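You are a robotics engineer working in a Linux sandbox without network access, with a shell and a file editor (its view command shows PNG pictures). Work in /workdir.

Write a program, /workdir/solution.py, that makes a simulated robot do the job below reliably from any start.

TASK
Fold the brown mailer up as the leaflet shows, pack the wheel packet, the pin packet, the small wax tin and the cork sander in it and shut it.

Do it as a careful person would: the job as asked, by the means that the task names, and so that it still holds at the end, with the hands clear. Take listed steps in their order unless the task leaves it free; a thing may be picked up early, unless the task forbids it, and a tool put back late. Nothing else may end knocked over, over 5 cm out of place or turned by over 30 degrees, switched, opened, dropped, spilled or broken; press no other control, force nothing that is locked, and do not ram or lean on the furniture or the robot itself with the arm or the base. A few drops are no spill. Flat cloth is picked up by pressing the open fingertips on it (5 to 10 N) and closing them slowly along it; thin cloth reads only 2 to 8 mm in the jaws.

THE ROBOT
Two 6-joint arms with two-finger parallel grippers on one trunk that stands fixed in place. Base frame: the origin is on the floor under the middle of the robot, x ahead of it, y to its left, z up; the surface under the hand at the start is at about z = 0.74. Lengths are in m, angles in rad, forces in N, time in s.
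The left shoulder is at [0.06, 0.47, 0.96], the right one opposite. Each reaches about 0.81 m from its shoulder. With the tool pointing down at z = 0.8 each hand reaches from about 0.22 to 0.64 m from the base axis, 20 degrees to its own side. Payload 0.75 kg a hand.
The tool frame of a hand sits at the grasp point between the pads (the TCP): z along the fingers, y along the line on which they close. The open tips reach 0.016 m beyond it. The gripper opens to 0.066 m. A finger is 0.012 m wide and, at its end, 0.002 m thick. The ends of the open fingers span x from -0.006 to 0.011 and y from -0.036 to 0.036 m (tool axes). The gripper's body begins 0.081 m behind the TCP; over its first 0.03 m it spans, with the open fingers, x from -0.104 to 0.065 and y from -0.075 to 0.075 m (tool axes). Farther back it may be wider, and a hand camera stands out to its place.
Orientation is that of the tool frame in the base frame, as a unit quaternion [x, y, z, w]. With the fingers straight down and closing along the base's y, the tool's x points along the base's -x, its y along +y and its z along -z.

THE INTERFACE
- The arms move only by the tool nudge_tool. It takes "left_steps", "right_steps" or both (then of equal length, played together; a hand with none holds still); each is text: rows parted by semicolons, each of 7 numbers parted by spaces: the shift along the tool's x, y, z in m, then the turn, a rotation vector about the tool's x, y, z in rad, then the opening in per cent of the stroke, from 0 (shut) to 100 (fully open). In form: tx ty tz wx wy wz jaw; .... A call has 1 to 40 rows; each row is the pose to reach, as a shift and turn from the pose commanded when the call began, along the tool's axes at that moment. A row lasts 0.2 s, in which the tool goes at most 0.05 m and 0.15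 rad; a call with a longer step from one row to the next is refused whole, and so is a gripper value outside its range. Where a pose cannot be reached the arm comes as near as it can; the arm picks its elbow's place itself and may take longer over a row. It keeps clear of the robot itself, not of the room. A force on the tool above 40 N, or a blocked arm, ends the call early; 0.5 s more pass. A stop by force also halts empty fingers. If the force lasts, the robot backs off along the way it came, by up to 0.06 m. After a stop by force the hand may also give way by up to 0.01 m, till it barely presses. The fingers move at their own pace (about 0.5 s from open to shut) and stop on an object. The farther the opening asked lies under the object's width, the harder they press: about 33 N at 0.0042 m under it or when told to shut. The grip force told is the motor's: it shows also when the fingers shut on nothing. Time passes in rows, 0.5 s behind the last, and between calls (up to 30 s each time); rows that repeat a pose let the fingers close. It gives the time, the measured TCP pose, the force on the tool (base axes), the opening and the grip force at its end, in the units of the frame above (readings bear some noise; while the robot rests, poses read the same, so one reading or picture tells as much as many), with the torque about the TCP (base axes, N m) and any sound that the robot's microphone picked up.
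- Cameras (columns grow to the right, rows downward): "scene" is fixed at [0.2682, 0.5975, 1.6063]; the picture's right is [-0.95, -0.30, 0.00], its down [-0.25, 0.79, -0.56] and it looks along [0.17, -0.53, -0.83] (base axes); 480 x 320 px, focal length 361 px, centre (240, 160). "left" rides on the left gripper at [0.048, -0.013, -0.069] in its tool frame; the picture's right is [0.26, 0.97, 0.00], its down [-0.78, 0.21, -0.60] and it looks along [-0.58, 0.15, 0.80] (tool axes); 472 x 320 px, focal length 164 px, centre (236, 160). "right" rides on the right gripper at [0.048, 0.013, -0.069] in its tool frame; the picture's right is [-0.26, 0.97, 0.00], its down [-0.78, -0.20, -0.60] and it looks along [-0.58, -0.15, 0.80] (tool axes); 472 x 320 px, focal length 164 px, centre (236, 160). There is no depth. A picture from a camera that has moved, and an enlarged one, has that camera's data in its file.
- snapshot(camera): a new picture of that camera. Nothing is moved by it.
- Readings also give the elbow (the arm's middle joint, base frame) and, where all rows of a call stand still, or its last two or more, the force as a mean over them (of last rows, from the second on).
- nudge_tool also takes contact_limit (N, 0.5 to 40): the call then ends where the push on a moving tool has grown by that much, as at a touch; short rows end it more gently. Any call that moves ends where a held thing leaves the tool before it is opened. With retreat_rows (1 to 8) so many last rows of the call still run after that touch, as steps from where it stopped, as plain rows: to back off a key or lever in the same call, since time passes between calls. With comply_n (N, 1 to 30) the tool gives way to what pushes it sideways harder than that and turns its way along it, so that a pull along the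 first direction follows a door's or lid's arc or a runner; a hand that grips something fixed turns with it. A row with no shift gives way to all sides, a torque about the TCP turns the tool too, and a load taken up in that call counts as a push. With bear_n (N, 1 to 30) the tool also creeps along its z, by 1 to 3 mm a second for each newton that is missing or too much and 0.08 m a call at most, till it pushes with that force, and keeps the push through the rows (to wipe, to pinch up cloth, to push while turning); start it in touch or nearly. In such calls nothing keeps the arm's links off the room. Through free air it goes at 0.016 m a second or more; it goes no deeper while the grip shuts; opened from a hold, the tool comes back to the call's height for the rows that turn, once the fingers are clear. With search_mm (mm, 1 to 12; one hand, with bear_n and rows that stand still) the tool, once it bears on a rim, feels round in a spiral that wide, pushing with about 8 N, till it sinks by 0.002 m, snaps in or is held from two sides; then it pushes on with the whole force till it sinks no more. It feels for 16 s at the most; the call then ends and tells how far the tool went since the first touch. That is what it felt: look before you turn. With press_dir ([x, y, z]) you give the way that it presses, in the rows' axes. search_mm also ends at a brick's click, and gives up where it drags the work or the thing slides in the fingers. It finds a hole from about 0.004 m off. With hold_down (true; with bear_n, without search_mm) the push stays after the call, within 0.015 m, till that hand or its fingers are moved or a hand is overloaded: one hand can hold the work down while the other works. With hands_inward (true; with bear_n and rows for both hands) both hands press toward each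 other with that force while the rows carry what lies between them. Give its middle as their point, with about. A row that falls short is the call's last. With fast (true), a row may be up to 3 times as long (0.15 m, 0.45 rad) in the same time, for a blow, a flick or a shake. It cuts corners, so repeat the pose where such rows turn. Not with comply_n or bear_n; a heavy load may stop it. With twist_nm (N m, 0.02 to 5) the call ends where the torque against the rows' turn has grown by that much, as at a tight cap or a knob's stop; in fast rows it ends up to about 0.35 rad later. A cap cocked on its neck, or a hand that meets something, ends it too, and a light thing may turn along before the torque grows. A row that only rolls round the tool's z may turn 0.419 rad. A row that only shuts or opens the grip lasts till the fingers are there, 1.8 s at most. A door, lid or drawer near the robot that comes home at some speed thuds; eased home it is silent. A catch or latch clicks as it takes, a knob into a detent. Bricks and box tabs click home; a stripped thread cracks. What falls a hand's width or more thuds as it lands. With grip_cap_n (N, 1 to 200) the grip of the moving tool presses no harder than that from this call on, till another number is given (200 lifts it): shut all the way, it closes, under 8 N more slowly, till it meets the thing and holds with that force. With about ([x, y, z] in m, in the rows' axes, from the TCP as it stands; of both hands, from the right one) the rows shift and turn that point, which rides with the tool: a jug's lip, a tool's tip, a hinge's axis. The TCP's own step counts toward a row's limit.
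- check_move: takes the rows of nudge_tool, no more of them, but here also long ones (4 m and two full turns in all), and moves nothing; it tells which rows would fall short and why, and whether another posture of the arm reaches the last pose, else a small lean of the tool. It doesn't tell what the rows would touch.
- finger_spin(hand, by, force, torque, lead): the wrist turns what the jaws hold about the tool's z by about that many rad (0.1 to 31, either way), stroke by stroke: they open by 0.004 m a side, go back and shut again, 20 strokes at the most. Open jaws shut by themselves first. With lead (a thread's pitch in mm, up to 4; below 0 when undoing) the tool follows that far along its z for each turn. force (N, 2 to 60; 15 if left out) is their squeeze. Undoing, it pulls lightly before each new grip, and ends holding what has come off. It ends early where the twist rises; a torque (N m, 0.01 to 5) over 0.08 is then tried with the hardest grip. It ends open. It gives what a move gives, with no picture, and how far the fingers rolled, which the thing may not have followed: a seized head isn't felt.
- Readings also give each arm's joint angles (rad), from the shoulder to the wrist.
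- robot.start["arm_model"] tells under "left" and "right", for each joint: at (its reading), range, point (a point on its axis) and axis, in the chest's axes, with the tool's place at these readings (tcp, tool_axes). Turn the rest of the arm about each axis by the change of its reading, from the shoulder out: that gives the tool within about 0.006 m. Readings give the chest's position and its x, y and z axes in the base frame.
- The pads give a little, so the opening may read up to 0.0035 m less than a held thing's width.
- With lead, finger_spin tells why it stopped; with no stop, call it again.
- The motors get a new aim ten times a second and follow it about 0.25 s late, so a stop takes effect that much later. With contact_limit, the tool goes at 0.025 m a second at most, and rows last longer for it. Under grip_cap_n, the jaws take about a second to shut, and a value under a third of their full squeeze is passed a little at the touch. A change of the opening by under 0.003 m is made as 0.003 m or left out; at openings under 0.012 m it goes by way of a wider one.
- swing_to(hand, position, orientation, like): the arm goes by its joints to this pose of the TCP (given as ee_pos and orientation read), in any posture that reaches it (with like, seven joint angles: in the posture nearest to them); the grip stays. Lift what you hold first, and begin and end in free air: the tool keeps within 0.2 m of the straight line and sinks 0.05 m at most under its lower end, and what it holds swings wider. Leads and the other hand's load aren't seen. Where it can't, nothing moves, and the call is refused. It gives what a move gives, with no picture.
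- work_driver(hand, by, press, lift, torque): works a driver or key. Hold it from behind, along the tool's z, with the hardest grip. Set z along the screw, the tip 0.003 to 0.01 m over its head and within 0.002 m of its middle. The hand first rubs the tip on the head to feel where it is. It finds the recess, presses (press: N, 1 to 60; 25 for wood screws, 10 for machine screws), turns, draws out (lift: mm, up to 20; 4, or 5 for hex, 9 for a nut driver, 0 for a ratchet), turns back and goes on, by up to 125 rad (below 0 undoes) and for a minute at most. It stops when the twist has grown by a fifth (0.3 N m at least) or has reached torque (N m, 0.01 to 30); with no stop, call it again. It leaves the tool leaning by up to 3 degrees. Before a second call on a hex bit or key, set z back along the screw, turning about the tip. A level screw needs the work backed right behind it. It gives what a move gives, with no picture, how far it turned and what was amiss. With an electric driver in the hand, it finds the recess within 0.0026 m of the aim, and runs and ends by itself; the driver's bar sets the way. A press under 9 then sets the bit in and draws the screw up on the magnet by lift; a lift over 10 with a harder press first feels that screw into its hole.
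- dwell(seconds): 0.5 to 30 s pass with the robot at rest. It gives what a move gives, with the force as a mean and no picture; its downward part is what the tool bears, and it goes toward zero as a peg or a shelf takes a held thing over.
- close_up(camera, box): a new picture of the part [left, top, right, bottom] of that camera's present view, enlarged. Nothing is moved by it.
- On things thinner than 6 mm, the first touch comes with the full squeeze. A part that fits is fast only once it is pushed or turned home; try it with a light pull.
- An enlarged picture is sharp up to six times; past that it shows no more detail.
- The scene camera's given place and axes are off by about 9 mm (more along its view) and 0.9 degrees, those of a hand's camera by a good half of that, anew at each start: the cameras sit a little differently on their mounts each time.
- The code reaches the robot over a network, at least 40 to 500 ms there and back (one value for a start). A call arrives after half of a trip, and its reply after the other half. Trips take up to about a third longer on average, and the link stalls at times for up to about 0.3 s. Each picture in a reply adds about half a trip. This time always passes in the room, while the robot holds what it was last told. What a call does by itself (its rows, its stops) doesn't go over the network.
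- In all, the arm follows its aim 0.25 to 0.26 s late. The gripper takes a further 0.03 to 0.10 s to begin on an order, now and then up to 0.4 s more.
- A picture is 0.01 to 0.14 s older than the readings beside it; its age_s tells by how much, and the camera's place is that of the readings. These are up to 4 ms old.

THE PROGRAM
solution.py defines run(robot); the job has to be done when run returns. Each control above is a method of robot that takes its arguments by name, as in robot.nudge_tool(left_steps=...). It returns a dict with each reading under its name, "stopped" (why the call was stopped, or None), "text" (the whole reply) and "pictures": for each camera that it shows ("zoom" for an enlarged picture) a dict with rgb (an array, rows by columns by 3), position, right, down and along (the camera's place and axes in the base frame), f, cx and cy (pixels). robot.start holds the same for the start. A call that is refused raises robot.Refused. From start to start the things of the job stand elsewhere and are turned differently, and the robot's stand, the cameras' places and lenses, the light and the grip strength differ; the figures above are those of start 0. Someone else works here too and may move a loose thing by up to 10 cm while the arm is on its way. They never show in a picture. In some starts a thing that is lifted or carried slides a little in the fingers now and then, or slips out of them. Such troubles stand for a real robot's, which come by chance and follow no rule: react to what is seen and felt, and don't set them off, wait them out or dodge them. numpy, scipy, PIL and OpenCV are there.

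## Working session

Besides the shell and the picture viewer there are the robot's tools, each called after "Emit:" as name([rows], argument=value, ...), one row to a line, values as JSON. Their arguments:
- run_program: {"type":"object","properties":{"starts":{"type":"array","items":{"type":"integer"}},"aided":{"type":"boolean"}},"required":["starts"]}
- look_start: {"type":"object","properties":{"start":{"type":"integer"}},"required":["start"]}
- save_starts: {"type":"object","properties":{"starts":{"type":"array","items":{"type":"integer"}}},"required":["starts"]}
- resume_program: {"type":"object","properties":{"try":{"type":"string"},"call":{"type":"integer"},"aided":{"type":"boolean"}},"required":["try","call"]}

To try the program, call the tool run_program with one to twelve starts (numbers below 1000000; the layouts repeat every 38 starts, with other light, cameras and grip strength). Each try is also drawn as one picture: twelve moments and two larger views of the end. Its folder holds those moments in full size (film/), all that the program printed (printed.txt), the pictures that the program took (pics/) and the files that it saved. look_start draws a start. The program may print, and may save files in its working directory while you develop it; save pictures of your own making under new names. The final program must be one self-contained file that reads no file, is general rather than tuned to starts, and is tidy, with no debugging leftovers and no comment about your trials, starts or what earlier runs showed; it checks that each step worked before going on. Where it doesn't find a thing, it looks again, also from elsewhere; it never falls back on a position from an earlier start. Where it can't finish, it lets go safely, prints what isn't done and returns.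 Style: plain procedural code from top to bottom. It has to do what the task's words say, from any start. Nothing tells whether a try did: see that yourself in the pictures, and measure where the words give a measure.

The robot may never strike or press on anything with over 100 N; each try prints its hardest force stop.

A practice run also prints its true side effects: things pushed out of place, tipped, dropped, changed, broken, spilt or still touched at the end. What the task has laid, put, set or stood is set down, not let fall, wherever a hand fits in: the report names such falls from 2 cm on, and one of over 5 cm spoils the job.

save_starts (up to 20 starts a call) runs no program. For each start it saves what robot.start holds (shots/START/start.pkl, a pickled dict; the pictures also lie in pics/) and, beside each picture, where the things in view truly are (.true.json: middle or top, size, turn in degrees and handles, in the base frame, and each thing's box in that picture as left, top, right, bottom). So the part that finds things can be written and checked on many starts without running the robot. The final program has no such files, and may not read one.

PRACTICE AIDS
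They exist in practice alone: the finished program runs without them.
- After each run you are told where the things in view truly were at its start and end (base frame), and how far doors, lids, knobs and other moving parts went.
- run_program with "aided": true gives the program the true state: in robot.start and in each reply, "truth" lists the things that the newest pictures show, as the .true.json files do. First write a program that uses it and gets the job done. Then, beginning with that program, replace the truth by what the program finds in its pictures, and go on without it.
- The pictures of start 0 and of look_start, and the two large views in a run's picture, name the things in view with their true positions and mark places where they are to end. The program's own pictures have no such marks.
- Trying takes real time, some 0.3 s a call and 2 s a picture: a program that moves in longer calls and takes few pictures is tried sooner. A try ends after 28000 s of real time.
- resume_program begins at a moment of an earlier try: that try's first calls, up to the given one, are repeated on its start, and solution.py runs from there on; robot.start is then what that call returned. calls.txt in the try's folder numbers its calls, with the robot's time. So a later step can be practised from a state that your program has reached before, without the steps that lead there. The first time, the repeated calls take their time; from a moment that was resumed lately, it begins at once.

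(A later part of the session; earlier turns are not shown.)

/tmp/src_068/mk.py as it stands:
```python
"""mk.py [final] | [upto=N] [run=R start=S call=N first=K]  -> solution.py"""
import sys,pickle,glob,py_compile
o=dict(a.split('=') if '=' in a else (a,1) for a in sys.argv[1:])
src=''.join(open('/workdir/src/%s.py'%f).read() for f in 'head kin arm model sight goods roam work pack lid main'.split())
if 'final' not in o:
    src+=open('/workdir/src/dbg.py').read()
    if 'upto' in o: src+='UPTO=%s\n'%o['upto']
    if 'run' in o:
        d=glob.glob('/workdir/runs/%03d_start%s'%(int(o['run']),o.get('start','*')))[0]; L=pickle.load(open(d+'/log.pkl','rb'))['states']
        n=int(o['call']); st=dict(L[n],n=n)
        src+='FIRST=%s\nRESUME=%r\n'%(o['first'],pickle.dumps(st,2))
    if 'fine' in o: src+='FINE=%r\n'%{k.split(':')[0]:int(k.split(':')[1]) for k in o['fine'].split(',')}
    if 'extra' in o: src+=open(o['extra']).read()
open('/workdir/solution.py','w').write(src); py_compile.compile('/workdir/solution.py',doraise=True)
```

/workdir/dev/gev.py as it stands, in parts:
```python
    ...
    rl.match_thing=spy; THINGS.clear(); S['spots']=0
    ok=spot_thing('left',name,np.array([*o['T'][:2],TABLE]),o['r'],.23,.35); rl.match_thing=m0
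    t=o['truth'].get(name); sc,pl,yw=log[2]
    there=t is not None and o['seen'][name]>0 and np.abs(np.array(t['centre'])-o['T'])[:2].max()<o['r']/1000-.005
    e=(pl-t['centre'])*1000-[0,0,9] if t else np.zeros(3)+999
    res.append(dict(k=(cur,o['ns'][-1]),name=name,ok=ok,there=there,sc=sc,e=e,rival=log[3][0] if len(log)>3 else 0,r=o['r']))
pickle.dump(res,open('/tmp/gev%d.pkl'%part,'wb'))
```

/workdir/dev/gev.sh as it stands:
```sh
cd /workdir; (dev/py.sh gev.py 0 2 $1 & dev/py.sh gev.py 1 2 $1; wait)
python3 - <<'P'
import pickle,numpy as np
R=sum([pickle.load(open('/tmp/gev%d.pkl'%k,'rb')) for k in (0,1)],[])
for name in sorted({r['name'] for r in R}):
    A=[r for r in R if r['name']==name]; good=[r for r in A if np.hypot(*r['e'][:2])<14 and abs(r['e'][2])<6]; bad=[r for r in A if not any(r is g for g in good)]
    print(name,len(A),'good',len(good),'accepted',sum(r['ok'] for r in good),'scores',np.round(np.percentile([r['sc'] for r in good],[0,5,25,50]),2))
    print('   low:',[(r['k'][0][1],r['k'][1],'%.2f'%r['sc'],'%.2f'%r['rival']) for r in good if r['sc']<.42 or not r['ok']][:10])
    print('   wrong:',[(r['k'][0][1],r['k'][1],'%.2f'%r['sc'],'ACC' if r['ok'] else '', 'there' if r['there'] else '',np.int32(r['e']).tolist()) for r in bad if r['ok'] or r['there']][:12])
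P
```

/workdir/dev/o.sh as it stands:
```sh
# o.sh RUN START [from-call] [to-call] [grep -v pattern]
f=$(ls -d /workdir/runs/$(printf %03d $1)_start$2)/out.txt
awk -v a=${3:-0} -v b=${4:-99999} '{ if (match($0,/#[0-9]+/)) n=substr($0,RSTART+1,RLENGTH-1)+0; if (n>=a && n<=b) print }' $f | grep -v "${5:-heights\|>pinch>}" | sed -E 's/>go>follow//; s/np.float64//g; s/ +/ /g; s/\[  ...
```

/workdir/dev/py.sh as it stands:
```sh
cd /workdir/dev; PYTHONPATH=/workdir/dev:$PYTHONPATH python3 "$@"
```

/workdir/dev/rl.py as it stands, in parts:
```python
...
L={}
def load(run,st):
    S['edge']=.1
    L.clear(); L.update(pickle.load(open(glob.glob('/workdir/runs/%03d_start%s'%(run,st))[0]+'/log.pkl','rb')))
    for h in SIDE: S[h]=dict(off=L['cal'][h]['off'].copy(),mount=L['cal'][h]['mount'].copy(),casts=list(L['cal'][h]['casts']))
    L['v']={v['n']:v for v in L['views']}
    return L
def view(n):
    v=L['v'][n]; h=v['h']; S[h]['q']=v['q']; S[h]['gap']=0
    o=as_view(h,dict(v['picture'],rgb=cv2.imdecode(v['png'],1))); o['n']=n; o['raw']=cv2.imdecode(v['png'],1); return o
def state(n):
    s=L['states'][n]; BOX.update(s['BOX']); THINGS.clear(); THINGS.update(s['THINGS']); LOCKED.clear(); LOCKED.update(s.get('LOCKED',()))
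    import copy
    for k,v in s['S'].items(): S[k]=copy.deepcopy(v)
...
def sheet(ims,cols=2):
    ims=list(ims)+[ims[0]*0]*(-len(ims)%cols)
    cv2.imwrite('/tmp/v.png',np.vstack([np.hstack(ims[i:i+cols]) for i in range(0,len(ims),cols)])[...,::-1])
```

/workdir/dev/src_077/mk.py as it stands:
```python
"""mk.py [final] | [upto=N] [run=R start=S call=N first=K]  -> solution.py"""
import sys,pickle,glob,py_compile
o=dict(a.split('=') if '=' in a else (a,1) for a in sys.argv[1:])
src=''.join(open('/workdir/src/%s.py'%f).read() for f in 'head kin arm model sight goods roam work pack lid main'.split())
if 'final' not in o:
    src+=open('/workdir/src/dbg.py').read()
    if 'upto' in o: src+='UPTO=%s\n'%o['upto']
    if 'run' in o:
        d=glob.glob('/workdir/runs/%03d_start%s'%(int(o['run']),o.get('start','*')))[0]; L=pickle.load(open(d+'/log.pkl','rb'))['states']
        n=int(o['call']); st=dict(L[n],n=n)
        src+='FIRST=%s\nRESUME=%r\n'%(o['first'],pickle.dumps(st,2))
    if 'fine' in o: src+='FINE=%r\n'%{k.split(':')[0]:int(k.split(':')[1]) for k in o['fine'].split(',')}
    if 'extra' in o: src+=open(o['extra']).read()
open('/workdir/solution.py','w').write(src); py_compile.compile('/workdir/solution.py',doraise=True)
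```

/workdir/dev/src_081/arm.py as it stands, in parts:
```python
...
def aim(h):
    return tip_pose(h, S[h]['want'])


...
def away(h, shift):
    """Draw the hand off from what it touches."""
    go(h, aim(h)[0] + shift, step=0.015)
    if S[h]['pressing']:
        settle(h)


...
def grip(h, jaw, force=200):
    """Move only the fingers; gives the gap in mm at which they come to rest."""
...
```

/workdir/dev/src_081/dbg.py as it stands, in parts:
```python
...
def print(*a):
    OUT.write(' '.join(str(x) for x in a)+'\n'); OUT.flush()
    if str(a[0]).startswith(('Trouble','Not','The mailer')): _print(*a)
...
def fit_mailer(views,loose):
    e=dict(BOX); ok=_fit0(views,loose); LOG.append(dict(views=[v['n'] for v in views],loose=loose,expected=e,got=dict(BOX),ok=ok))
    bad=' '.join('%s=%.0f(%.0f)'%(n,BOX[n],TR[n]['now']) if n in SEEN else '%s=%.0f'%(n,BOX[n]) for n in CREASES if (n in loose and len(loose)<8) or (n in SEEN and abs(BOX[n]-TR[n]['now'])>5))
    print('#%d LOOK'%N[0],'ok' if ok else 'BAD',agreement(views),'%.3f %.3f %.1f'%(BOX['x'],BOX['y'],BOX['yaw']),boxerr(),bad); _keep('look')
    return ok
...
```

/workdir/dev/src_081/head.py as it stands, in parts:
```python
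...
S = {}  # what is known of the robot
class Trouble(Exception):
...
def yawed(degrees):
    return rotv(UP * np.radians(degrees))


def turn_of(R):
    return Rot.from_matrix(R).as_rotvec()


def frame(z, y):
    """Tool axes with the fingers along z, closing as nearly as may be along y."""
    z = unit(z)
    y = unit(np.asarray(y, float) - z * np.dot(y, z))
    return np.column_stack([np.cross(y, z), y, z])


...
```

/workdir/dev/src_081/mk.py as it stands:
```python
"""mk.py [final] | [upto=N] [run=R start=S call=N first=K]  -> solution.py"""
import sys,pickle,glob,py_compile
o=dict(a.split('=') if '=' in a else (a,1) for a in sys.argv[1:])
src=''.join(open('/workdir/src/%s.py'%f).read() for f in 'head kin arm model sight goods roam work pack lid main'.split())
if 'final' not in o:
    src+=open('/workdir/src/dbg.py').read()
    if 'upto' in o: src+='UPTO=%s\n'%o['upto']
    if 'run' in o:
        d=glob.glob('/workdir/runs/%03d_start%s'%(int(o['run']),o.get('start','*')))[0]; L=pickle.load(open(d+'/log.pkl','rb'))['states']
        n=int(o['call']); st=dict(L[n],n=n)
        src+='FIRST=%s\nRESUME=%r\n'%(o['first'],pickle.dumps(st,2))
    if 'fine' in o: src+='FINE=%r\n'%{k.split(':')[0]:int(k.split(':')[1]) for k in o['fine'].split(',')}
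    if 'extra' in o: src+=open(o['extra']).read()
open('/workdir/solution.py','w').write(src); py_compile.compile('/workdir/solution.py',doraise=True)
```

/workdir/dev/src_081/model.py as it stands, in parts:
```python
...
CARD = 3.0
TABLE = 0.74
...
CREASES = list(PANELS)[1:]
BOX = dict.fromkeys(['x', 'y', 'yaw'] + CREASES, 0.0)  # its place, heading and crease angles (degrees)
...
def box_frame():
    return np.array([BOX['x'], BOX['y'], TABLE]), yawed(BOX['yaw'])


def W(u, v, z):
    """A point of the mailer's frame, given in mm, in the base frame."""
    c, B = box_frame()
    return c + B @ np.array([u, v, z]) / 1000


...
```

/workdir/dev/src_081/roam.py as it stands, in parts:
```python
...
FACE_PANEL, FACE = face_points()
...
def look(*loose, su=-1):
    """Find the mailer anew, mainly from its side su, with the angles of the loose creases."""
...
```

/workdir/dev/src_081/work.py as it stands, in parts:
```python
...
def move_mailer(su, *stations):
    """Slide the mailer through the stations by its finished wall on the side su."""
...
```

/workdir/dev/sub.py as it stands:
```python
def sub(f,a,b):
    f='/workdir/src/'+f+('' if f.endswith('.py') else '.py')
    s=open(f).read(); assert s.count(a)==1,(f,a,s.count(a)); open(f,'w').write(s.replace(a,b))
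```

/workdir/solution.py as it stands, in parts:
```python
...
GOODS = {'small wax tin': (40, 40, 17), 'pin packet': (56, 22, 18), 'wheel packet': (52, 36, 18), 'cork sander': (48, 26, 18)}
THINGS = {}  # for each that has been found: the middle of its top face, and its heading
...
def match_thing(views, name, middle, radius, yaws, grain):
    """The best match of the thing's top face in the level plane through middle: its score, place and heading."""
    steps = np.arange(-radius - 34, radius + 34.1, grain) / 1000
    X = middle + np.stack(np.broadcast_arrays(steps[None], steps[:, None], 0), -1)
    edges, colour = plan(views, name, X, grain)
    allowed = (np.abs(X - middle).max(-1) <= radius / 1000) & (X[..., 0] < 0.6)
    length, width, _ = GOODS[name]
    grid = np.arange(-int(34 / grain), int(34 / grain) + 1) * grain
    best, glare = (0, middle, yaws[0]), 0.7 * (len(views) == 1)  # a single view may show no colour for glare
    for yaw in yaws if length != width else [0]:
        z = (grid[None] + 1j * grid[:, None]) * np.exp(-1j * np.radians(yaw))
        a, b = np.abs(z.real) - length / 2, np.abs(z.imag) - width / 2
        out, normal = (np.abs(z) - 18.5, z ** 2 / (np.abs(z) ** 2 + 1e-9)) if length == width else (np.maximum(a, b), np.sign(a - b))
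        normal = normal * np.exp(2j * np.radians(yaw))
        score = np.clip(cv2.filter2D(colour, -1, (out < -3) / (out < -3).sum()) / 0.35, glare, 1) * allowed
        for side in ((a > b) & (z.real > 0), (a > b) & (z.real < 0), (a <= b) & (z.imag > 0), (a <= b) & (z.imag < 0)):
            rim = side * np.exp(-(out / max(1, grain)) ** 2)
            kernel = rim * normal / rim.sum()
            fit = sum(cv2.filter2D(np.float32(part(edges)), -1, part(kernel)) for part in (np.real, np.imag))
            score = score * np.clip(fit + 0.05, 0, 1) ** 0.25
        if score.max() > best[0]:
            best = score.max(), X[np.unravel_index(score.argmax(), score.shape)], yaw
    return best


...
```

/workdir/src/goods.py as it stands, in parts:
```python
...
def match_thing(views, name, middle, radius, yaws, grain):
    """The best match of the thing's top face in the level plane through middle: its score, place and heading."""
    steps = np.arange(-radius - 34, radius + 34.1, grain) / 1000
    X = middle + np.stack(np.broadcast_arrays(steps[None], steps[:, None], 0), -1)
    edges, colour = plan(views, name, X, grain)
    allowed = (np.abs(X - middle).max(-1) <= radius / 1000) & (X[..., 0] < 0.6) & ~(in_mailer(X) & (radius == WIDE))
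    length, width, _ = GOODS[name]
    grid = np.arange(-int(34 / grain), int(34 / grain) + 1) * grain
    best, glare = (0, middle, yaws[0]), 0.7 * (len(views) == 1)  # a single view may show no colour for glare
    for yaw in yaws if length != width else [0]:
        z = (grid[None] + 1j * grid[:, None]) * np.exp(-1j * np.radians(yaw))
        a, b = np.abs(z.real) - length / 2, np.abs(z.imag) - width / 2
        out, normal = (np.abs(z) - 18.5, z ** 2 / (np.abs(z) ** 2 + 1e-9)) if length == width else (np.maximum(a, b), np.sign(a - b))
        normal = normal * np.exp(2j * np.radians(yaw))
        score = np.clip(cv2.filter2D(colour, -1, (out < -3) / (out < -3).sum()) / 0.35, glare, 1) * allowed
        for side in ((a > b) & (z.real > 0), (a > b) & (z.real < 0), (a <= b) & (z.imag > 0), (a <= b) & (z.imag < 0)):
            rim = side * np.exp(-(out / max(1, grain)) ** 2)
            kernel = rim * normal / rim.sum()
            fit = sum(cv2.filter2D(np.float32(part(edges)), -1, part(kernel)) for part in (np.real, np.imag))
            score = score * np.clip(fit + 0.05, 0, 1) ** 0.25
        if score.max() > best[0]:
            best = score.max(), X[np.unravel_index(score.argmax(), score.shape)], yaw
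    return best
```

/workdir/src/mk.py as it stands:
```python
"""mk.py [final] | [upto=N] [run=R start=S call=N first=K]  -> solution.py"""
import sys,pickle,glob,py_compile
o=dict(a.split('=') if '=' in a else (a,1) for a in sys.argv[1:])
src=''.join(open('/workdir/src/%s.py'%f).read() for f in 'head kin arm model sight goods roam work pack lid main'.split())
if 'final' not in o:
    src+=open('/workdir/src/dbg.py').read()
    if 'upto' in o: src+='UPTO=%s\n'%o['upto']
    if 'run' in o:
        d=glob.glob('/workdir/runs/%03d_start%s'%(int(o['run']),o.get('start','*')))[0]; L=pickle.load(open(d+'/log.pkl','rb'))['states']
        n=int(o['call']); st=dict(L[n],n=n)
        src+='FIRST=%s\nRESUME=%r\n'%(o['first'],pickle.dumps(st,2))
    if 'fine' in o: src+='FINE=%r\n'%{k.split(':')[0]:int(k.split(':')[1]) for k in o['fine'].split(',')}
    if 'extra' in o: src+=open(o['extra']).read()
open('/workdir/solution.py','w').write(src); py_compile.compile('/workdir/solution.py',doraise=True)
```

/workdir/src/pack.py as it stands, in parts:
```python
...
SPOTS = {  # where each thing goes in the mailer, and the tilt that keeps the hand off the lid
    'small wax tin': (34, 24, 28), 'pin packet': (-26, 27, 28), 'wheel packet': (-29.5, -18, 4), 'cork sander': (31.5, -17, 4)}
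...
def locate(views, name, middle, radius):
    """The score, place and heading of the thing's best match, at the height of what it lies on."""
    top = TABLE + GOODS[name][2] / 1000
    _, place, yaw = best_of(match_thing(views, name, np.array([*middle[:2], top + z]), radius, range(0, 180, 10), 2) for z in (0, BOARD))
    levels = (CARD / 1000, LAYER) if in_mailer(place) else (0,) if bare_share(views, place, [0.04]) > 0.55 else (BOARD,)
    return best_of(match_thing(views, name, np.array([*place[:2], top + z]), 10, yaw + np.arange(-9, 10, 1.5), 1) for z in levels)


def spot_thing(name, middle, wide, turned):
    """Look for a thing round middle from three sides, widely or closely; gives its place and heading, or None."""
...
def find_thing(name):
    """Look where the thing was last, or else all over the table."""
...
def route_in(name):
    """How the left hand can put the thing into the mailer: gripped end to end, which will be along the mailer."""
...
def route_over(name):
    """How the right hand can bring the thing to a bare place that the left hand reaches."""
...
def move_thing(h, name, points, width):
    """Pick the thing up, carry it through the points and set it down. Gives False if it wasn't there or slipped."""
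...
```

```bash
cd /workdir && cat > /tmp/e.py <<'E'
from sub import sub
sub('roam','''    points = [np.einsum('nij,nj->ni', M, FACE) + t]
    for name, (place, yaw) in THINGS.items():
        if name != but:
            face = np.stack(np.meshgrid(*[np.linspace(-0.5, 0.5, 7)] * 2, [0]), -1).reshape(-1, 3) * GOODS[name] / 1000
            points.append(place + face @ yawed(yaw).T)
''','''    points = [np.einsum('nij,nj->ni', M, FACE) + t] + [top_face(name) for name in THINGS if name != but]
''')
sub('goods','''def in_mailer(X):
    u, v, _ = np.moveaxis((X - W(0, 4, 0)) @ box_frame()[1] * 1000, -1, 0)
    return (np.abs(u) < 71) & (np.abs(v) < 43)
''','''def within(X, middle, reach):
    """Which of the points X lie within reach (mm along u and v) of a place in the mailer's frame."""
    return (np.abs((X - W(*middle, 0)) @ box_frame()[1] * 1000)[..., :2] < reach).all(-1)


def in_mailer(X):
    return within(X, (0, 0), (78, 50))


def top_face(name):
    place, yaw = THINGS[name]
    return place + np.stack(np.meshgrid(*[np.linspace(-0.5, 0.5, 7)] * 2, [0]), -1).reshape(-1, 3) * GOODS[name] / 1000 @ yawed(yaw).T
''')
sub('pack','''    turn = (THINGS[name][1] - BOX['yaw'] + 90) % 180 - 90
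    for turn in (0, 40, -40, 80, -80) if length == width else (turn, turn - 180 * np.sign(turn)):
        points = route('left', name, yawed(turn) @ R1, W(u, min(v - 25 * (tilt > 10), 0), 82), W(u, v, CARD + 8.5), R1, length)
''','''    under = [GOODS[other][2] for other in THINGS if other != name and within(top_face(other), (u, v), (length / 2, width / 2 - 2)).any()]
    ahead, P1 = W(u, min(v - 25 * (tilt > 10), 0), 82), W(u, v, CARD + max(under, default=0) + 8.5)
    turn = askew(name)
    for turn in (0, 40, -40, 80, -80) if length == width else (turn, turn - 180 * np.sign(turn)):
        points = route('left', name, yawed(turn) @ R1, ahead, P1, R1, length)
''')
sub('pack','''def route(h, name''','''def askew(name):
    """By how many degrees the thing is turned against the mailer."""
    return 0 if GOODS[name][0] == GOODS[name][1] else (THINGS[name][1] - BOX['yaw'] + 90) % 180 - 90


def route(h, name''')
sub('pack','''    held = abs(grip(h, 0, 18) - width + 1.5) < 4
    if held:
        held = follow(h, points[1:-1], 0.02, holding=True) and follow(h, points[-1:], 0.008, holding=True) and abs(S[h]['gap'] * 1000 - width + 1.5) < 4
    P1, R1 = aim(h)
    THINGS[name] = np.array([*P1[:2], points[-1][0][2] + 0.009]), yaw''','''    if abs(grip(h, 0, 18) - width + 1.5) < 4 and follow(h, points[1:-1], 0.02, holding=True):
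        follow(h, points[-1:], 0.008, holding=True)
    P1, R1 = aim(h)
    THINGS[name] = np.array([*P1[:2], points[-1][0][2] + (GOODS[name][2] - 9) / 1000]), yaw''')
sub('pack','''    away(h, -R1[:, 2] * 0.08)
    return held
''','''    away(h, -R1[:, 2] * 0.08)
''')
sub('pack',"set it down. Gives False if it wasn't there or slipped.","set it down; give up if it has moved or if it slips out.")
sub('pack','''0.007:
        return False
''','''0.007:
        return
''')
sub('pack','''    for _ in range(9):
        find_thing(name)
        if in_mailer(THINGS[name][0]):
            return
        if not route_in(name):
            move_thing('right', name, *route_over(name))
            continue
        move_thing('left', name, *route_in(name))
        look()
''','''    for tries in range(9):
        find_thing(name)
        place, way_in = THINGS[name][0], route_in(name)
        tidy = within(place, SPOTS[name][:2], (14, 10)) and abs(askew(name)) < 15
        if in_mailer(place) and (tidy or tries > 4 or not way_in):
            return
        if way_in:
            move_thing('left', name, *way_in)
            look()
        else:
            move_thing('right', name, *route_over(name))
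''')
E
dev/py.sh /tmp/e.py
cat > /tmp/drop.py <<'E'

_follow0=follow
DROPS={('right','small wax tin'):.35,('left','small wax tin'):.86,('right','pin packet'):.12,('left','pin packet'):.62,('right','wheel packet'):.28,('left','wheel packet'):.9,('right','cork sander'):.2,('left','cork sander'):.7}
def follow(h,points,*a,**o):
    f=sys._getframe(1)
    if f.f_code.co_name=='move_thing' and len(points)>5 and (h,f.f_locals['name']) in DROPS:
        k=int(DROPS.pop((h,f.f_locals['name']))*len(points)); _follow0(h,points[:k+1],*a,**o); print('DROP',h,f.f_locals['name'])
        grip(h,66,18); grip(h,0,18); return False
    return _follow0(h,points,*a,**o)
E
python3 src/mk.py && python3 src/mock.py 36 21 2>&1 | tail -8; python3 src/mk.py run=81 start=21 call=626 first=11 upto=15 extra=/tmp/drop.py
```

```text
   357 left fold_ears leaflet [0.5 0.4 0.8] [0.  0.5 2.2 1.4 0.5 0.8]
   428 left finish_side>roll_side>approach>go leaflet [0.6 0.5 0.8] [-0.3  1.1  0.9  0.7  1.7  2.2]
   625 left finish_side>squeeze_side>press>bear table [0.4 0.3 0.8] [0.3 1.  1.3 0.1 1.8 0. ]
   1145 left crease_flap>lead otherarm [0.5 0.2 0.9] [ 0.9  0.6  2.2 -2.2  1.5  1.3]
   1146 left crease_flap>grip otherarm [0.5 0.2 0.9] [ 0.9  0.6  2.2 -2.2  1.5  1.3]
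   1147 left crease_flap otherarm [0.4 0.2 0.9] [ 0.8  0.2  2.1 -1.3  0.7  0.3]
   The mailer is folded, packed and shut.
ok 21 1187 calls 176 pics 2052 s 19 cpu
```

Emit:
resume_program(try="081_start21", call=626, aided=true)

```text
start 21: the program ran to its end; ended at 1834 s after 332 calls; force stops 0; side effects: post dowels was dropped, not set down; post wax was dropped, not set down; pin packet was let fall 6 cm into its place; small wax tin was let fall 7 cm into its place; picture: runs/082_start21/film.png
truly, at the start (base frame, m): brown mailer middle [0.399, 0.163, 0.741], turned -70.0 degrees; wheel packet middle [0.419, -0.241, 0.765], turned -84.0 degrees; brown mailer inside top [0.403, 0.165, 0.743], turned -70.0 degrees; pin packet middle [0.349, -0.254, 0.765], turned -71.0 degrees; small wax tin middle [0.4, -0.149, 0.765], turned -168.0 degrees; cork sander middle [0.33, -0.164, 0.765], turned -90.0 degrees; brown mailer front wall middle [0.319, 0.135, 0.741], turned to 0.0 degrees (shut 90.0, open 0.0); goods board middle [0.376, -0.201, 0.748], turned -168.0 degrees; brown mailer right front ear middle [0.359, 0.027, 0.741], turned to -0.0 degrees (shut 90.0, open 0.0); brown mailer right outer wall middle [0.441, 0.048, 0.741], turned to -0.0 degrees (shut 90.0, open 0.0); brown mailer left front ear middle [0.281, 0.243, 0.741], turned to -0.0 degrees (shut 90.0, open 0.0); brown mailer right wall top middle [0.452, 0.018, 0.741], turned to 0.0 degrees (shut 90.0, open 0.0); brown mailer back wall middle [0.48, 0.193, 0.741], turned to -0.0 degrees (shut 90.0, open 0.0); brown mailer left outer wall middle [0.358, 0.279, 0.741], turned to -0.0 degrees (shut 90.0, open 0.0); brown mailer right inner wall middle [0.462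, -0.012, 0.741], turned to 0.0 degrees (shut 90.0, open 0.0); brown mailer right back ear middle [0.517, 0.084, 0.741], turned to 0.0 degrees (shut 90.0, open 0.0)
truly, at the end (base frame, m): brown mailer middle [0.385, 0.348, 0.741], turned 76.0 degrees; wheel packet middle [0.419, -0.241, 0.765], turned -84.0 degrees; brown mailer inside top [0.382, 0.349, 0.743], turned 76.0 degrees; pin packet middle [0.297, 0.224, 0.751], turned -175.0 degrees; small wax tin middle [0.369, 0.386, 0.752], turned -68.0 degrees; cork sander middle [0.33, -0.163, 0.765], turned -90.0 degrees; brown mailer tuck flap middle [0.329, 0.362, 0.935], turned to 0.0 degrees (shut 90.0, open 0.0); brown mailer right wall top middle [0.407, 0.436, 0.8], turned to 87.1 degrees (shut 90.0, open 0.0); goods board middle [0.376, -0.201, 0.748], turned -168.0 degrees; brown mailer lid middle [0.33, 0.362, 0.854], turned to -0.1 degrees (shut 90.0, open 0.0); brown mailer right back ear middle [0.376, 0.443, 0.769], turned to 89.5 degrees (shut 90.0, open 0.0); brown mailer right inner wall middle [0.406, 0.432, 0.771], turned to 92.2 degrees (shut 90.0, open 0.0); brown mailer right front ear middle [0.438, 0.428, 0.769], turned to 89.5 degrees (shut 90.0, open 0.0); brown mailer back wall middle [0.33, 0.362, 0.771], turned to 89.5 degrees (shut 90.0, open 0.0); brown mailer left lid wing middle [0.305, 0.262, 0.855], turned to -0.1 degrees (shut 90.0, open 0.0); brown mailer front wall middle [0.441, 0.335, 0.77], turned to 89.3 degrees (shut 90.0, open 0.0)
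truly, parts that move: brown mailer front wall turns from 90 (shut) to 0 (open) degrees: 0 at the start, 0 to 156.3 on the way, 89.3 at the end; brown mailer right front ear turns from 90 (shut) to 0 (open) degrees: -0 at the start, -28.6 to 120.8 on the way, 89.5 at the end; brown mailer right outer wall turns from 90 (shut) to 0 (open) degrees: -0 at the start, -3.3 to 90.4 on the way, 89.5 at the end; brown mailer left front ear turns from 90 (shut) to 0 (open) degrees: -0 at the start, -57.3 to 148.5 on the way, 89.5 at the end; brown mailer right wall top turns from 90 (shut) to 0 (open) degrees: 0 at the start, -0.5 to 98.4 on the way, 87.1 at the end; brown mailer back wall turns from 90 (shut) to 0 (open) degrees: -0 at the start, -0.4 to 154.2 on the way, 89.5 at the end; brown mailer left outer wall turns from 90 (shut) to 0 (open) degrees: -0 at the start, -0.1 to 90.4 on the way, 89.5 at the end; brown mailer right inner wall turns from 90 (shut) to 0 (open) degrees: 0 at the start, 0 to 112.4 on the way, 92.2 at the end
Trouble: the pin packet is out of reach
Trouble: the pin packet is out of reach
Trouble: the pin packet is out of reach
Trouble: the pin packet is out of reach
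Trouble: the pin packet is out of reach
Not done: pack the pin packet; pack the wheel packet; pack the cork sander
```

```bash
cd /workdir && W=150 dev/o.sh 82 21 0 2000 | grep "MATCH.* 10 \|DROP\|Trouble\|=\[" | head -36
```

```text
#636 MATCH small wax tin 3 10 0.73 [400. -155. 773.] 0 err [ 0. -6. -1.] -12
#636 MATCH cork sander 3 14 0.34 [409. -147. 773.] 10 err [79. 17. -1.] -80
#645 MATCH small wax tin 3 10 0.74 [400. -155. 773.] 0 err [ 0. -6. -1.] -12
#645 MATCH cork sander 3 14 0.33 [411. -163. 773.] 10 err [81. 1. -1.] -80
 #654 move_thing>grip r [-475.2 -137.7 27.4] F-4,2,1 g38.1 | box 4 12 -0 y1 t0 small=[-468. -133. 25.] y-169 t0 
 #656 move_thing>follow>follow r [-404.6 -83.4 54.2] F-7,2,0 g38.1 | box 4 12 -0 y1 t0 small=[-399. -78. 51.] y-145 t1 
DROP right small wax tin
 #657 move_thing>follow>grip r [-404.2 -83. 54.4] F0,0,0 g66.1 | box 4 12 -0 y1 t0 small=[-414. -67. 9.] y-144 t0 
#669 MATCH small wax tin 3 10 0.95 [356. -82. 757.] 0 err [5. -7. -1.] -36
 #680 move_thing>follow>follow r [-256.3 20.6 51.4] F-13,1,0 g38.5 | box 4 12 -0 y1 t0 small=[-256. 29. 52.] y-69 t0 outerL=90 earBL=90 innerL=85 earF
 #681 move_thing>follow>follow r [-258.8 18.4 7.8] F-12,2,6 g38.5 | box 4 12 -0 y1 t0 small=[-258. 27. 9.] y-69 t0 
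#693 MATCH small wax tin 3 10 0.95 [308. 93. 757.] 0 err [8. -7. -1.] 69
 #701 move_thing>follow>follow l [-2.8 -0.9 84.4] F-1,-6,-2 g38.5 | box 4 12 -0 y1 t0 small=[2. 12. 86.] y-69 t1 
DROP left small wax tin
 #702 move_thing>follow>grip l [-2.4 -0.9 84.5] F0,-5,-2 g65.5 | box 4 12 -0 y1 t0 small=[2. 12. 12.] y-69 t0 
#720 MATCH small wax tin 3 10 0.92 [391.3 338. 760. ] 0 err [11.3 -10. -1. ] 69
#720 MATCH small wax tin 3 10 0.60 [390.3 340. 778. ] 0 err [10.3 -8. 17. ] 69
 #728 move_thing>follow>follow l [35.6 0.6 82. ] F0,-4,-2 g38.5 | box 5 8 -0 y1 t0 small=[40. 10. 82.] y-69 t1 
 #729 move_thing>follow>follow l [33.2 23.4 11.6] F0,-1,2 g38.5 | box 5 8 -0 y1 t0 small=[37. 33. 12.] y-68 t0 
#746 MATCH small wax tin 3 10 0.61 [380.1 376.5 760. ] 0 err [11.1 -9.5 -1. ] 68
#746 MATCH small wax tin 3 10 0.35 [380.1 385.5 778. ] 0 err [11.1 -0.5 17. ] 68
#756 MATCH pin packet 3 10 0.77 [348. -259. 774.] 107 err [-1. -5. 0.] -2
#765 MATCH pin packet 3 10 0.81 [347. -259. 774.] 107 err [-2. -5. 0.] -2
 #776 move_thing>follow>follow r [-548.8 -89.5 53.4] F-5,1,1 g21.0 | box 5 13 -0 y1 t0 pin p=[-543. -88. 55.] y-56 t0 
DROP right pin packet
 #777 move_thing>follow>grip r [-548.3 -89.4 53.5] F0,0,0 g65.8 | box 5 13 -0 y1 t0 pin p=[-545. -89. 35.] y-49 t22 
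#789 MATCH pin packet 3 10 0.61 [343.4 -215.1 778. ] 126 err [-0.6 -6.1 -6. ] -5
#789 MATCH pin packet 3 10 0.71 [345.4 -216.1 774. ] 126 err [ 1.4 -7.1 -10. ] -6
 #800 move_thing>follow>follow r [-255.8 25.5 51.2] F-13,1,0 g21.0 | box 5 13 -0 y1 t0 pin p=[-253. 34. 64.] y46 t22 
 #801 move_thing>follow>follow r [-256.1 21.2 6.5] F3,0,5 g21.0 | box 5 13 -0 y1 t0 pin p=[-253. 30. 19.] y45 t22 
 #802 move_thing>grip r [-255.9 21.1 6.7] F-4,0,0 g28.0 | box 5 13 -0 y1 t0 pin p=[-255. 32. 9.] y45 t0 
#814 MATCH pin packet 3 10 0.78 [307. 96. 762.] 44 err [6. -6. 4.] -0
#814 MATCH pin packet 3 10 0.87 [308. 95. 758.] 43 err [7. -7. 0.] -2
 #822 move_thing>follow>follow l [-113.7 8.6 82.5] F-3,-7,-1 g54.6 | box 5 13 -0 y1 t0 pin p=[-109. 19. 80.] y65 t1 
DROP left pin packet
 #823 move_thing>follow>grip l [-112.6 8.8 82.5] F-3,-7,-2 g65.5 | box 5 13 -0 y1 t0 pin p=[-138. 67. 11.] y-175 t90 
```

```bash
cd /workdir && cat > /tmp/e.py <<'E'
from sub import sub
sub('pack','''    raise Trouble('the %s is out of reach' % name)
''','''    return None
''')
sub('pack','''        if way_in:
            move_thing('left', name, *way_in)
            look()
        else:
            move_thing('right', name, *route_over(name))
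''','''        way_over = None if way_in else route_over(name)
        if way_in:
            move_thing('left', name, *way_in)
            look()
        elif way_over:
            move_thing('right', name, *way_over)
        else:
            make_way()
''')
sub('pack','''def pack(name):''','''def make_way():
    """Slide the mailer off a thing that lies too close to it."""
    c, B = box_frame()
    packed = [name for name in THINGS if in_mailer(THINGS[name][0])]
    move_mailer(1, (0.41, 0.42, 75) if BOX['y'] < 0.38 else (0.42, 0.34, 75))
    turn = box_frame()[1] @ B.T
    for name in packed:
        place, yaw = THINGS[name]
        THINGS[name] = W(0, 0, 0) + turn @ (place - c), yaw + np.degrees(turn_of(turn)[2])


def pack(name):''')
E
dev/py.sh /tmp/e.py
cat > /tmp/mw.py <<'E'

_pack0=pack
def pack(name):
    if name=='small wax tin': make_way()
    _pack0(name)
E
python3 src/mk.py extra=/tmp/mw.py && python3 src/mock.py 36 2>&1 | grep -i "pack\|move\|ok\|Not" | cut -c1-200; python3 src/mk.py run=82 start=21 call=829 first=12 upto=15 extra=/tmp/drop.py 2>&1 | tail -1; grep LOOK runs/082_start21/out.txt | head
```

```text
   The mailer is folded, packed and shut.
ok 36 1187 calls 178 pics 2059 s 19 cpu
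KeyError: 829
#711 LOOK ok (806, 23) 0.392 0.342 -284.9 | box 5 12 -0 y1 t0 
#737 LOOK ok (799, 27) 0.396 0.340 -284.7 | box 5 13 -0 y1 t0 
#832 LOOK ok (780, 26) 0.396 0.340 -284.7 | box 5 13 -0 y1 t0 
#854 LOOK BAD (780, 28) 0.397 0.340 -284.7 | box 5 13 -0 y1 t0 flap=6(0)
#857 LOOK ok (1266, 41) 0.396 0.340 -284.5 | box 5 12 -0 y1 t0 
#881 LOOK BAD (845, 33) 0.396 0.341 -284.7 | box 4 13 -0 y1 t0 flap=12(0)
#884 LOOK ok (1241, 55) 0.396 0.341 -284.5 | box 4 12 -0 y0 t0 flap=12(0)
#908 LOOK BAD (826, 37) 0.397 0.340 -284.7 | box 4 13 -0 y1 t0 flap=12(0)
#911 LOOK ok (1269, 59) 0.396 0.341 -284.5 | box 4 13 -0 y1 t0 flap=12(0)
#935 LOOK BAD (788, 26) 0.396 0.340 -284.7 | box 5 13 -0 y1 t0 flap=12(0)
```

```bash
cd /workdir && sed -i "s/^DROPS=.*/DROPS={('right','wheel packet'):.28,('left','wheel packet'):.9,('right','cork sander'):.2,('left','cork sander'):.72}/" /tmp/drop.py && python3 src/mk.py run=82 start=21 call=832 first=12 upto=15 extra=/tmp/drop.py; head -3 runs/082_start21/calls.txt; tail -1 runs/082_start21/calls.txt
```

```text
1 1.1 s dwell
2 2.0 s swing_to
3 2.9 s swing_to
958 1833.8 s swing_to
```

Emit:
resume_program(try="082_start21", call=832, aided=true)

```text
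start 21: the program ran to its end; ended at 3135 s after 949 calls; force stops 0; side effects: post wheels was dropped, not set down; post wax was dropped, not set down; wheel packet was let fall 7 cm into its place; small wax tin was let fall 7 cm into its place; cork sander was let fall 4 cm into its place; picture: runs/083_start21/film.png
truly, at the start (base frame, m): brown mailer middle [0.399, 0.163, 0.741], turned -70.0 degrees; wheel packet middle [0.419, -0.241, 0.765], turned -84.0 degrees; brown mailer inside top [0.403, 0.165, 0.743], turned -70.0 degrees; pin packet middle [0.349, -0.254, 0.765], turned -71.0 degrees; small wax tin middle [0.4, -0.149, 0.765], turned -168.0 degrees; cork sander middle [0.33, -0.164, 0.765], turned -90.0 degrees; brown mailer front wall middle [0.319, 0.135, 0.741], turned to 0.0 degrees (shut 90.0, open 0.0); goods board middle [0.376, -0.201, 0.748], turned -168.0 degrees; brown mailer right front ear middle [0.359, 0.027, 0.741], turned to -0.0 degrees (shut 90.0, open 0.0); brown mailer right outer wall middle [0.441, 0.048, 0.741], turned to -0.0 degrees (shut 90.0, open 0.0); brown mailer left front ear middle [0.281, 0.243, 0.741], turned to -0.0 degrees (shut 90.0, open 0.0); brown mailer right wall top middle [0.452, 0.018, 0.741], turned to 0.0 degrees (shut 90.0, open 0.0); brown mailer back wall middle [0.48, 0.193, 0.741], turned to -0.0 degrees (shut 90.0, open 0.0); brown mailer left outer wall middle [0.358, 0.279, 0.741], turned to -0.0 degrees (shut 90.0, open 0.0); brown mailer right inner wall middle [0.462, -0.012, 0.741], turned to 0.0 degrees (shut 90.0, open 0.0); brown mailer right back ear middle [0.517, 0.084, 0.741], turned to 0.0 degrees (shut 90.0, open 0.0)
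truly, at the end (base frame, m): brown mailer middle [0.396, 0.427, 0.741], turned 76.0 degrees; wheel packet middle [0.402, 0.371, 0.752], turned 74.0 degrees; brown mailer inside top [0.392, 0.428, 0.743], turned 76.0 degrees; pin packet middle [0.365, 0.41, 0.754], turned -104.0 degrees; small wax tin middle [0.38, 0.466, 0.752], turned -68.0 degrees; cork sander middle [0.281, -0.075, 0.749], turned -144.0 degrees; brown mailer right lid wing middle [0.365, 0.541, 0.855], turned to 0.5 degrees (shut 90.0, open 0.0); brown mailer tuck flap middle [0.34, 0.441, 0.935], turned to 0.0 degrees (shut 90.0, open 0.0); brown mailer lid middle [0.34, 0.441, 0.854], turned to -0.1 degrees (shut 90.0, open 0.0); brown mailer right wall top middle [0.418, 0.515, 0.8], turned to 86.2 degrees (shut 90.0, open 0.0); brown mailer right inner wall middle [0.417, 0.511, 0.771], turned to 93.1 degrees (shut 90.0, open 0.0); goods board middle [0.376, -0.201, 0.748], turned -168.0 degrees; brown mailer back wall middle [0.341, 0.441, 0.771], turned to 89.6 degrees (shut 90.0, open 0.0); brown mailer left lid wing middle [0.316, 0.34, 0.855], turned to -0.1 degrees (shut 90.0, open 0.0); brown mailer front wall middle [0.451, 0.414, 0.77], turned to 89.4 degrees (shut 90.0, open 0.0); brown mailer left wall top middle [0.375, 0.339, 0.799], turned to 94.3 degrees (shut 90.0, open 0.0)
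truly, parts that move: brown mailer front wall turns from 90 (shut) to 0 (open) degrees: 0 at the start, 0 to 89.9 on the way, 89.4 at the end; brown mailer right front ear turns from 90 (shut) to 0 (open) degrees: -0 at the start, -0 to 89.5 on the way, 89.5 at the end; brown mailer right outer wall turns from 90 (shut) to 0 (open) degrees: -0 at the start, -0 to 89.7 on the way, 89.5 at the end; brown mailer left front ear turns from 90 (shut) to 0 (open) degrees: -0 at the start, -0 to -0 on the way, -0 at the end; brown mailer right wall top turns from 90 (shut) to 0 (open) degrees: 0 at the start, 0 to 87.5 on the way, 86.2 at the end; brown mailer back wall turns from 90 (shut) to 0 (open) degrees: -0 at the start, -0 to 89.6 on the way, 89.6 at the end; brown mailer left outer wall turns from 90 (shut) to 0 (open) degrees: -0 at the start, -0 to 89.5 on the way, 89.5 at the end; brown mailer right inner wall turns from 90 (shut) to 0 (open) degrees: 0 at the start, 0 to 93.1 on the way, 93.1 at the end
Trouble: the cork sander was not found
Trouble: a move of the left arm fell short
Trouble: a move of the left arm fell short
Trouble: the cork sander was not found
Trouble: the cork sander was not found
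Not done: pack the cork sander
```

```bash
cd /workdir && W=150 dev/o.sh 83 21 0 1400 | grep "MATCH.* 10 \|DROP\|Trouble\|=\[\|STEP\|reach" | head -48
```

```text
#832 STEP pack pin packet
#841 MATCH pin packet 3 120 0.27 [307.1 218.6 778. ] 10 err [10.1 -5.4 18. ] 5
#841 MATCH pin packet 3 10 0.76 [306.1 216.6 762. ] 4 err [9.1 -7.4 2. ] -0
#841 MATCH pin packet 3 10 0.65 [305.1 216.6 758. ] 4 err [8.1 -7.4 -2. ] -0
#878 MATCH pin packet 3 10 0.85 [306.1 216.6 762. ] 4 err [9.1 -7.4 2. ] -0
#878 MATCH pin packet 3 10 0.71 [306.1 217.6 758. ] 4 err [9.1 -6.4 -2. ] -0
 #886 move_thing>follow>follow l [-27.8 0.4 82.4] F0,5,1 g54.6 | box 4 13 -0 y1 t0 pin p=[-24. 10. 86.] y-104 t90 
 #887 move_thing>follow>follow l [-24.8 27.7 10.8] F0,-1,1 g54.6 | box 4 13 -0 y1 t0 pin p=[-20. 38. 14.] y-104 t90 
#904 MATCH pin packet 3 10 0.81 [376.2 401.9 765. ] 74 err [11.2 -8.1 2. ] -2
#904 MATCH pin packet 3 10 0.58 [375.2 398.9 783. ] 74 err [10.2 -11.1 20. ] -2
#904 MATCH pin packet 3 10 0.58 [376.2 402.9 761. ] 73 err [11.2 -7.1 -2. ] -3
#904 MATCH pin packet 3 10 0.35 [375.2 399.9 779. ] 68 err [10.2 -10.1 16. ] -8
#904 STEP pack wheel packet
#914 MATCH wheel packet 3 10 0.70 [419. -247. 774.] 94 err [ 0. -6. 0.] -2
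#923 MATCH wheel packet 3 10 0.83 [418. -248. 774.] 94 err [-1. -7. 0.] -2
 #934 move_thing>follow>follow r [-549.2 -123.2 53.3] F-7,3,0 g34.7 | box 4 14 -0 y1 t0 wheel=[-543. -119. 55.] y-46 t0 
DROP right wheel packet
 #935 move_thing>follow>grip r [-548.7 -123.2 53.4] F1,0,0 g65.8 | box 4 14 -0 y1 t0 wheel=[-542. -119. 25.] y-46 t0 
#947 MATCH wheel packet 3 10 0.37 [379.5 -145.5 792. ] 133 err [ -6.5 -10.5 18. ] -1
#947 MATCH wheel packet 3 10 0.83 [387.5 -142.5 774. ] 133 err [ 1.5 -7.5 0. ] -1
 #958 move_thing>follow>follow r [-336. 13.8 50.1] F-13,1,0 g34.7 | box 4 14 -0 y1 t0 wheel=[-332. 22. 53.] y46 t1 
 #959 move_thing>follow>follow r [-335.3 14.8 6.7] F3,-1,1 g34.7 | box 4 14 -0 y1 t0 wheel=[-331. 23. 10.] y47 t0 
#972 MATCH wheel packet 3 10 0.32 [305. 108. 776.] 44 err [3. 3. 18.] -2
#972 MATCH wheel packet 3 10 0.89 [309. 98. 758.] 46 err [7. -7. 0.] -2
 #980 move_thing>follow>follow l [-53.8 -17.1 84.1] F0,4,0 g50.8 | box 4 14 -0 y1 t0 wheel=[-49. -7. 85.] y74 t1 
DROP left wheel packet
 #981 move_thing>follow>grip l [-53.3 -17.4 84.3] F0,3,0 g65.5 | box 4 14 -0 y1 t0 wheel=[-48. -6. 12.] y74 t0 
#999 MATCH wheel packet 3 10 0.42 [420. 363.1 779. ] 72 err [18. -7.9 18. ] -2
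#999 MATCH wheel packet 3 10 0.18 [417. 356.1 797. ] 68 err [15. -14.9 36. ] -6
#999 MATCH wheel packet 3 10 0.87 [413. 362.1 761. ] 73 err [11. -8.9 0. ] -1
#999 MATCH wheel packet 3 10 0.49 [412. 366.1 779. ] 72 err [10. -4.9 18. ] -2
#999 STEP pack cork sander
#1009 MATCH cork sander 3 10 0.62 [332. -170. 774.] 88 err [ 2. -7. 0.] -2
#1018 MATCH cork sander 3 10 0.64 [329. -168. 774.] 87 err [-1. -5. 0.] -3
 #1029 move_thing>follow>follow r [-535.4 -55.4 52.9] F-6,2,1 g25.2 | box 5 14 -0 y1 t0 cork =[-529. -50. 54.] y-63 t0 
DROP right cork sander
 #1030 move_thing>follow>grip r [-535. -55.2 53. ] F-1,0,0 g66.1 | box 5 14 -0 y1 t0 cork =[-510. -2. 9.] y-144 t180 
#1042 MATCH cork sander 3 10 0.13 [225. -50.2 782. ] 153 err [-56. 24.8 24. ] -63
#1042 MATCH cork sander 3 10 0.11 [221. -31.2 774. ] 169 err [-60. 43.8 16. ] -47
#1051 MATCH cork sander 3 10 0.09 [239. 33. 774.] 3 err [-42. 108. 16.] -33
#1061 MATCH cork sander 3 10 0.21 [238. 350. 774.] 88 err [-43. 425. 16.] 52
#1071 MATCH cork sander 3 10 0.23 [333. 368. 782.] 73 err [52. 443. 24.] 37
#1071 MATCH cork sander 3 10 0.24 [342. 367. 774.] 82 err [61. 442. 16.] 46
#1081 MATCH cork sander 3 10 0.22 [291. -100. 758.] 20 err [ 10. -25. 0.] -16
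#1090 MATCH cork sander 3 120 0.17 [211. -4. 766.] 10 err [-70. 71. 8.] -26
#1090 MATCH cork sander 3 10 0.30 [210. -17. 782.] 3 err [-71. 58. 24.] -33
#1090 MATCH cork sander 3 10 0.33 [211. -14. 774.] 4 err [-70. 61. 16.] -32
#1100 MATCH cork sander 3 10 0.18 [235. 191. 774.] 88 err [-46. 266. 16.] 52
```

```bash
cd /workdir && cat > /tmp/v1.py <<'E'
from rl import *
ims=[]
load(83,21)
for n in L['v']:
    if 1031<=n<=1042: ims.append(view(n)['raw'])
sheet(ims,3)
E
dev/py.sh /tmp/v1.py; grep -B2 "^Trouble: a move" runs/083_start21/out.txt | cut -c1-260 | head -4
```

```text
  #1336 find_thing>spot_thing>gaze>travel l [ 56.  222.  152.3] F0,0,2 g66.1 | box 4 14 -0 y1 t0  w 9 (row 9: the arm would meet the robot's body; short by 0.004 m and 0.052 rad)
right_ee_pos: [0.35
Trouble: a move of the left arm fell short
--
```

View /tmp/v.png

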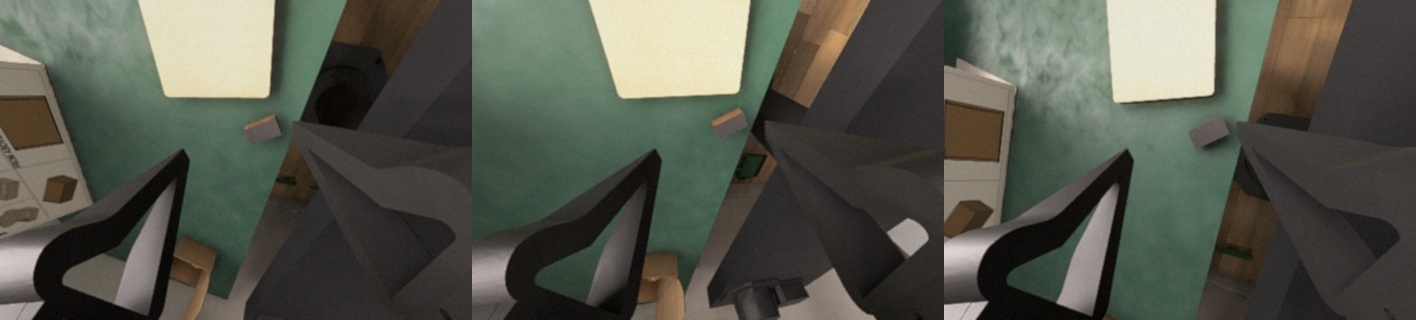

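```bash
cd /workdir && cat > /tmp/e.py <<'E'
from sub import sub
sub('goods',"    best, glare = (0, middle, yaws[0]), 0.7 * (len(views) == 1)  # a single view may show no colour for glare\n",
"    best, pale = (0, middle, yaws[0]), 0.7 if len(views) == 1 else 0.55  # in glare or upside down it shows no colour\n")
sub('goods',"/ 0.35, glare, 1)","/ 0.35, pale, 1)")
sub('goods',"& (X[..., 0] < 0.6) &","& (X[..., 0] > S['edge']) & (X[..., 0] < 0.6) &")
s=open('/workdir/dev/gev.py').read()
s=s.replace("ok=spot_thing('left',name,np.array([*o['T'][:2],TABLE]),o['r'],.23,.35); rl.match_thing=m0",
"THINGS[name]=0; GOODS.update(G0); lo=[]; l0=locate\n    def spy2(*a): r=l0(*a); lo.append(r); return r\n    rl.locate=spy2; S['edge']=[s for s in L['states'].values()][0]['S']['edge']\n    ok=spot_thing(name,np.array([*o['T'][:2],TABLE]),o['r']==200,0) is not None; rl.match_thing=m0; rl.locate=l0; side=GOODS[name]!=G0[name]")
s=s.replace("sc,pl,yw=log[2]","sc,pl,yw=lo[0 if side else -1]").replace("rival=log[3][0] if len(log)>3 else 0","rival=float(side)").replace("res=[];","res=[]; G0=dict(GOODS);")
open('/workdir/dev/gev.py','w').write(s)
E
dev/py.sh /tmp/e.py; time bash dev/gev.sh wide; cat > /tmp/v2.py <<'E'
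from rl import *
load(83,21); state(999); vs=[view(n) for n in L['v'] if 1031<=n<=1042]; print(locate(vs,'cork sander',np.array([.3,-.1,.76]),120))
E
dev/py.sh /tmp/v2.py
```

```text
cork sander 151 good 127 accepted 127 scores [0.32 0.56 0.7  0.8 ]
   low: [('30', 840, '0.41', '0.00'), ('16', 887, '0.32', '0.00')]
   wrong: []
pin packet 116 good 113 accepted 113 scores [0.27 0.49 0.57 0.81]
   low: [('9', 709, '0.27', '0.00'), ('1', 675, '0.39', '0.00'), ('33', 689, '0.41', '0.00')]
   wrong: []
small wax tin 126 good 124 accepted 124 scores [0.38 0.59 0.75 0.82]
   low: [('3', 704, '0.38', '0.00')]
   wrong: []
wheel packet 114 good 113 accepted 113 scores [0.37 0.7  0.86 0.88]
   low: [('26', 828, '0.37', '0.00')]
   wrong: [('45', 746, '0.25', 'ACC', 'there', [14, 11, -16])]
(np.float32(0.3165846), array([ 0.28, -0.08,  0.76]), np.float64(35.5))
real	5m26.015s
user	9m45.897s
sys	0m1.167s
```

```bash
cd /workdir && sed -i 's/0.7 if len(views) == 1 else 0.55/0.7 if len(views) == 1 else 0.65/' src/goods.py && cat > dev/moved.py <<'E'
from rl import *
import time
run=int(sys.argv[1]); rng=np.random.default_rng(int(sys.argv[2]))
for st in sys.argv[2:]:
    load(run,st); o=[]; prev=None; F=[f for f in L['fits'] if len(f['views'])==2 and f['ok'] and f['views'][-1] in L['states']]
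    for f in F[::3]:
        k=f['views'][-1]; state(k); BOX.update(f['expected']); vs=[view(i) for i in f['views']]
        a=rng.uniform(0,6.28); BOX['x']+=.1*np.cos(a); BOX['y']+=.1*np.sin(a); BOX['yaw']+=rng.uniform(-20,20); t=time.time()
        ok=fit_mailer(vs,f['loose']); e=np.hypot(BOX['x']-f['got']['x'],BOX['y']-f['got']['y'])*1000
        bad=[n for n in CREASES if abs(BOX[n]-f['got'][n])>15]
        o.append('%d:%s%.0f%s'%(k,'ok' if ok else 'BAD',e,','.join(bad) if ok else ''))
    print(st,*o,flush=True)
E
(dev/py.sh moved.py 81 21 24 & dev/py.sh moved.py 81 33 30; wait)
```

```text
21 76:ok0 151:ok0 226:ok0 300:ok0 351:ok0 424:ok0 468:ok0 520:ok0 581:ok0 626:ok0 827:BAD80 927:BAD57 975:ok0 1018:BAD46 1085:ok0
33 77:ok0 148:ok0 224:ok0 298:ok0 342:ok0 411:ok0 456:ok0 505:ok0 565:ok0 610:ok0 811:ok0 911:ok0 956:ok0 1000:ok0 1049:ok0 1096:BAD0
24 77:ok0 149:ok0 260:ok0 333:ok0 381:ok0 451:ok0 497:ok0 545:ok0 605:ok0 650:BAD43 851:ok0 952:BAD67 999:ok0 1042:BAD51 1088:BAD116 1136:ok0flap
30 74:BAD69 148:BAD39 252:BAD54 314:ok0 362:ok0 422:BAD37 463:ok0 511:ok0 572:ok0 656:ok0 821:ok0 923:ok0 970:ok0 1012:ok0 1057:ok0 1102:BAD0
```

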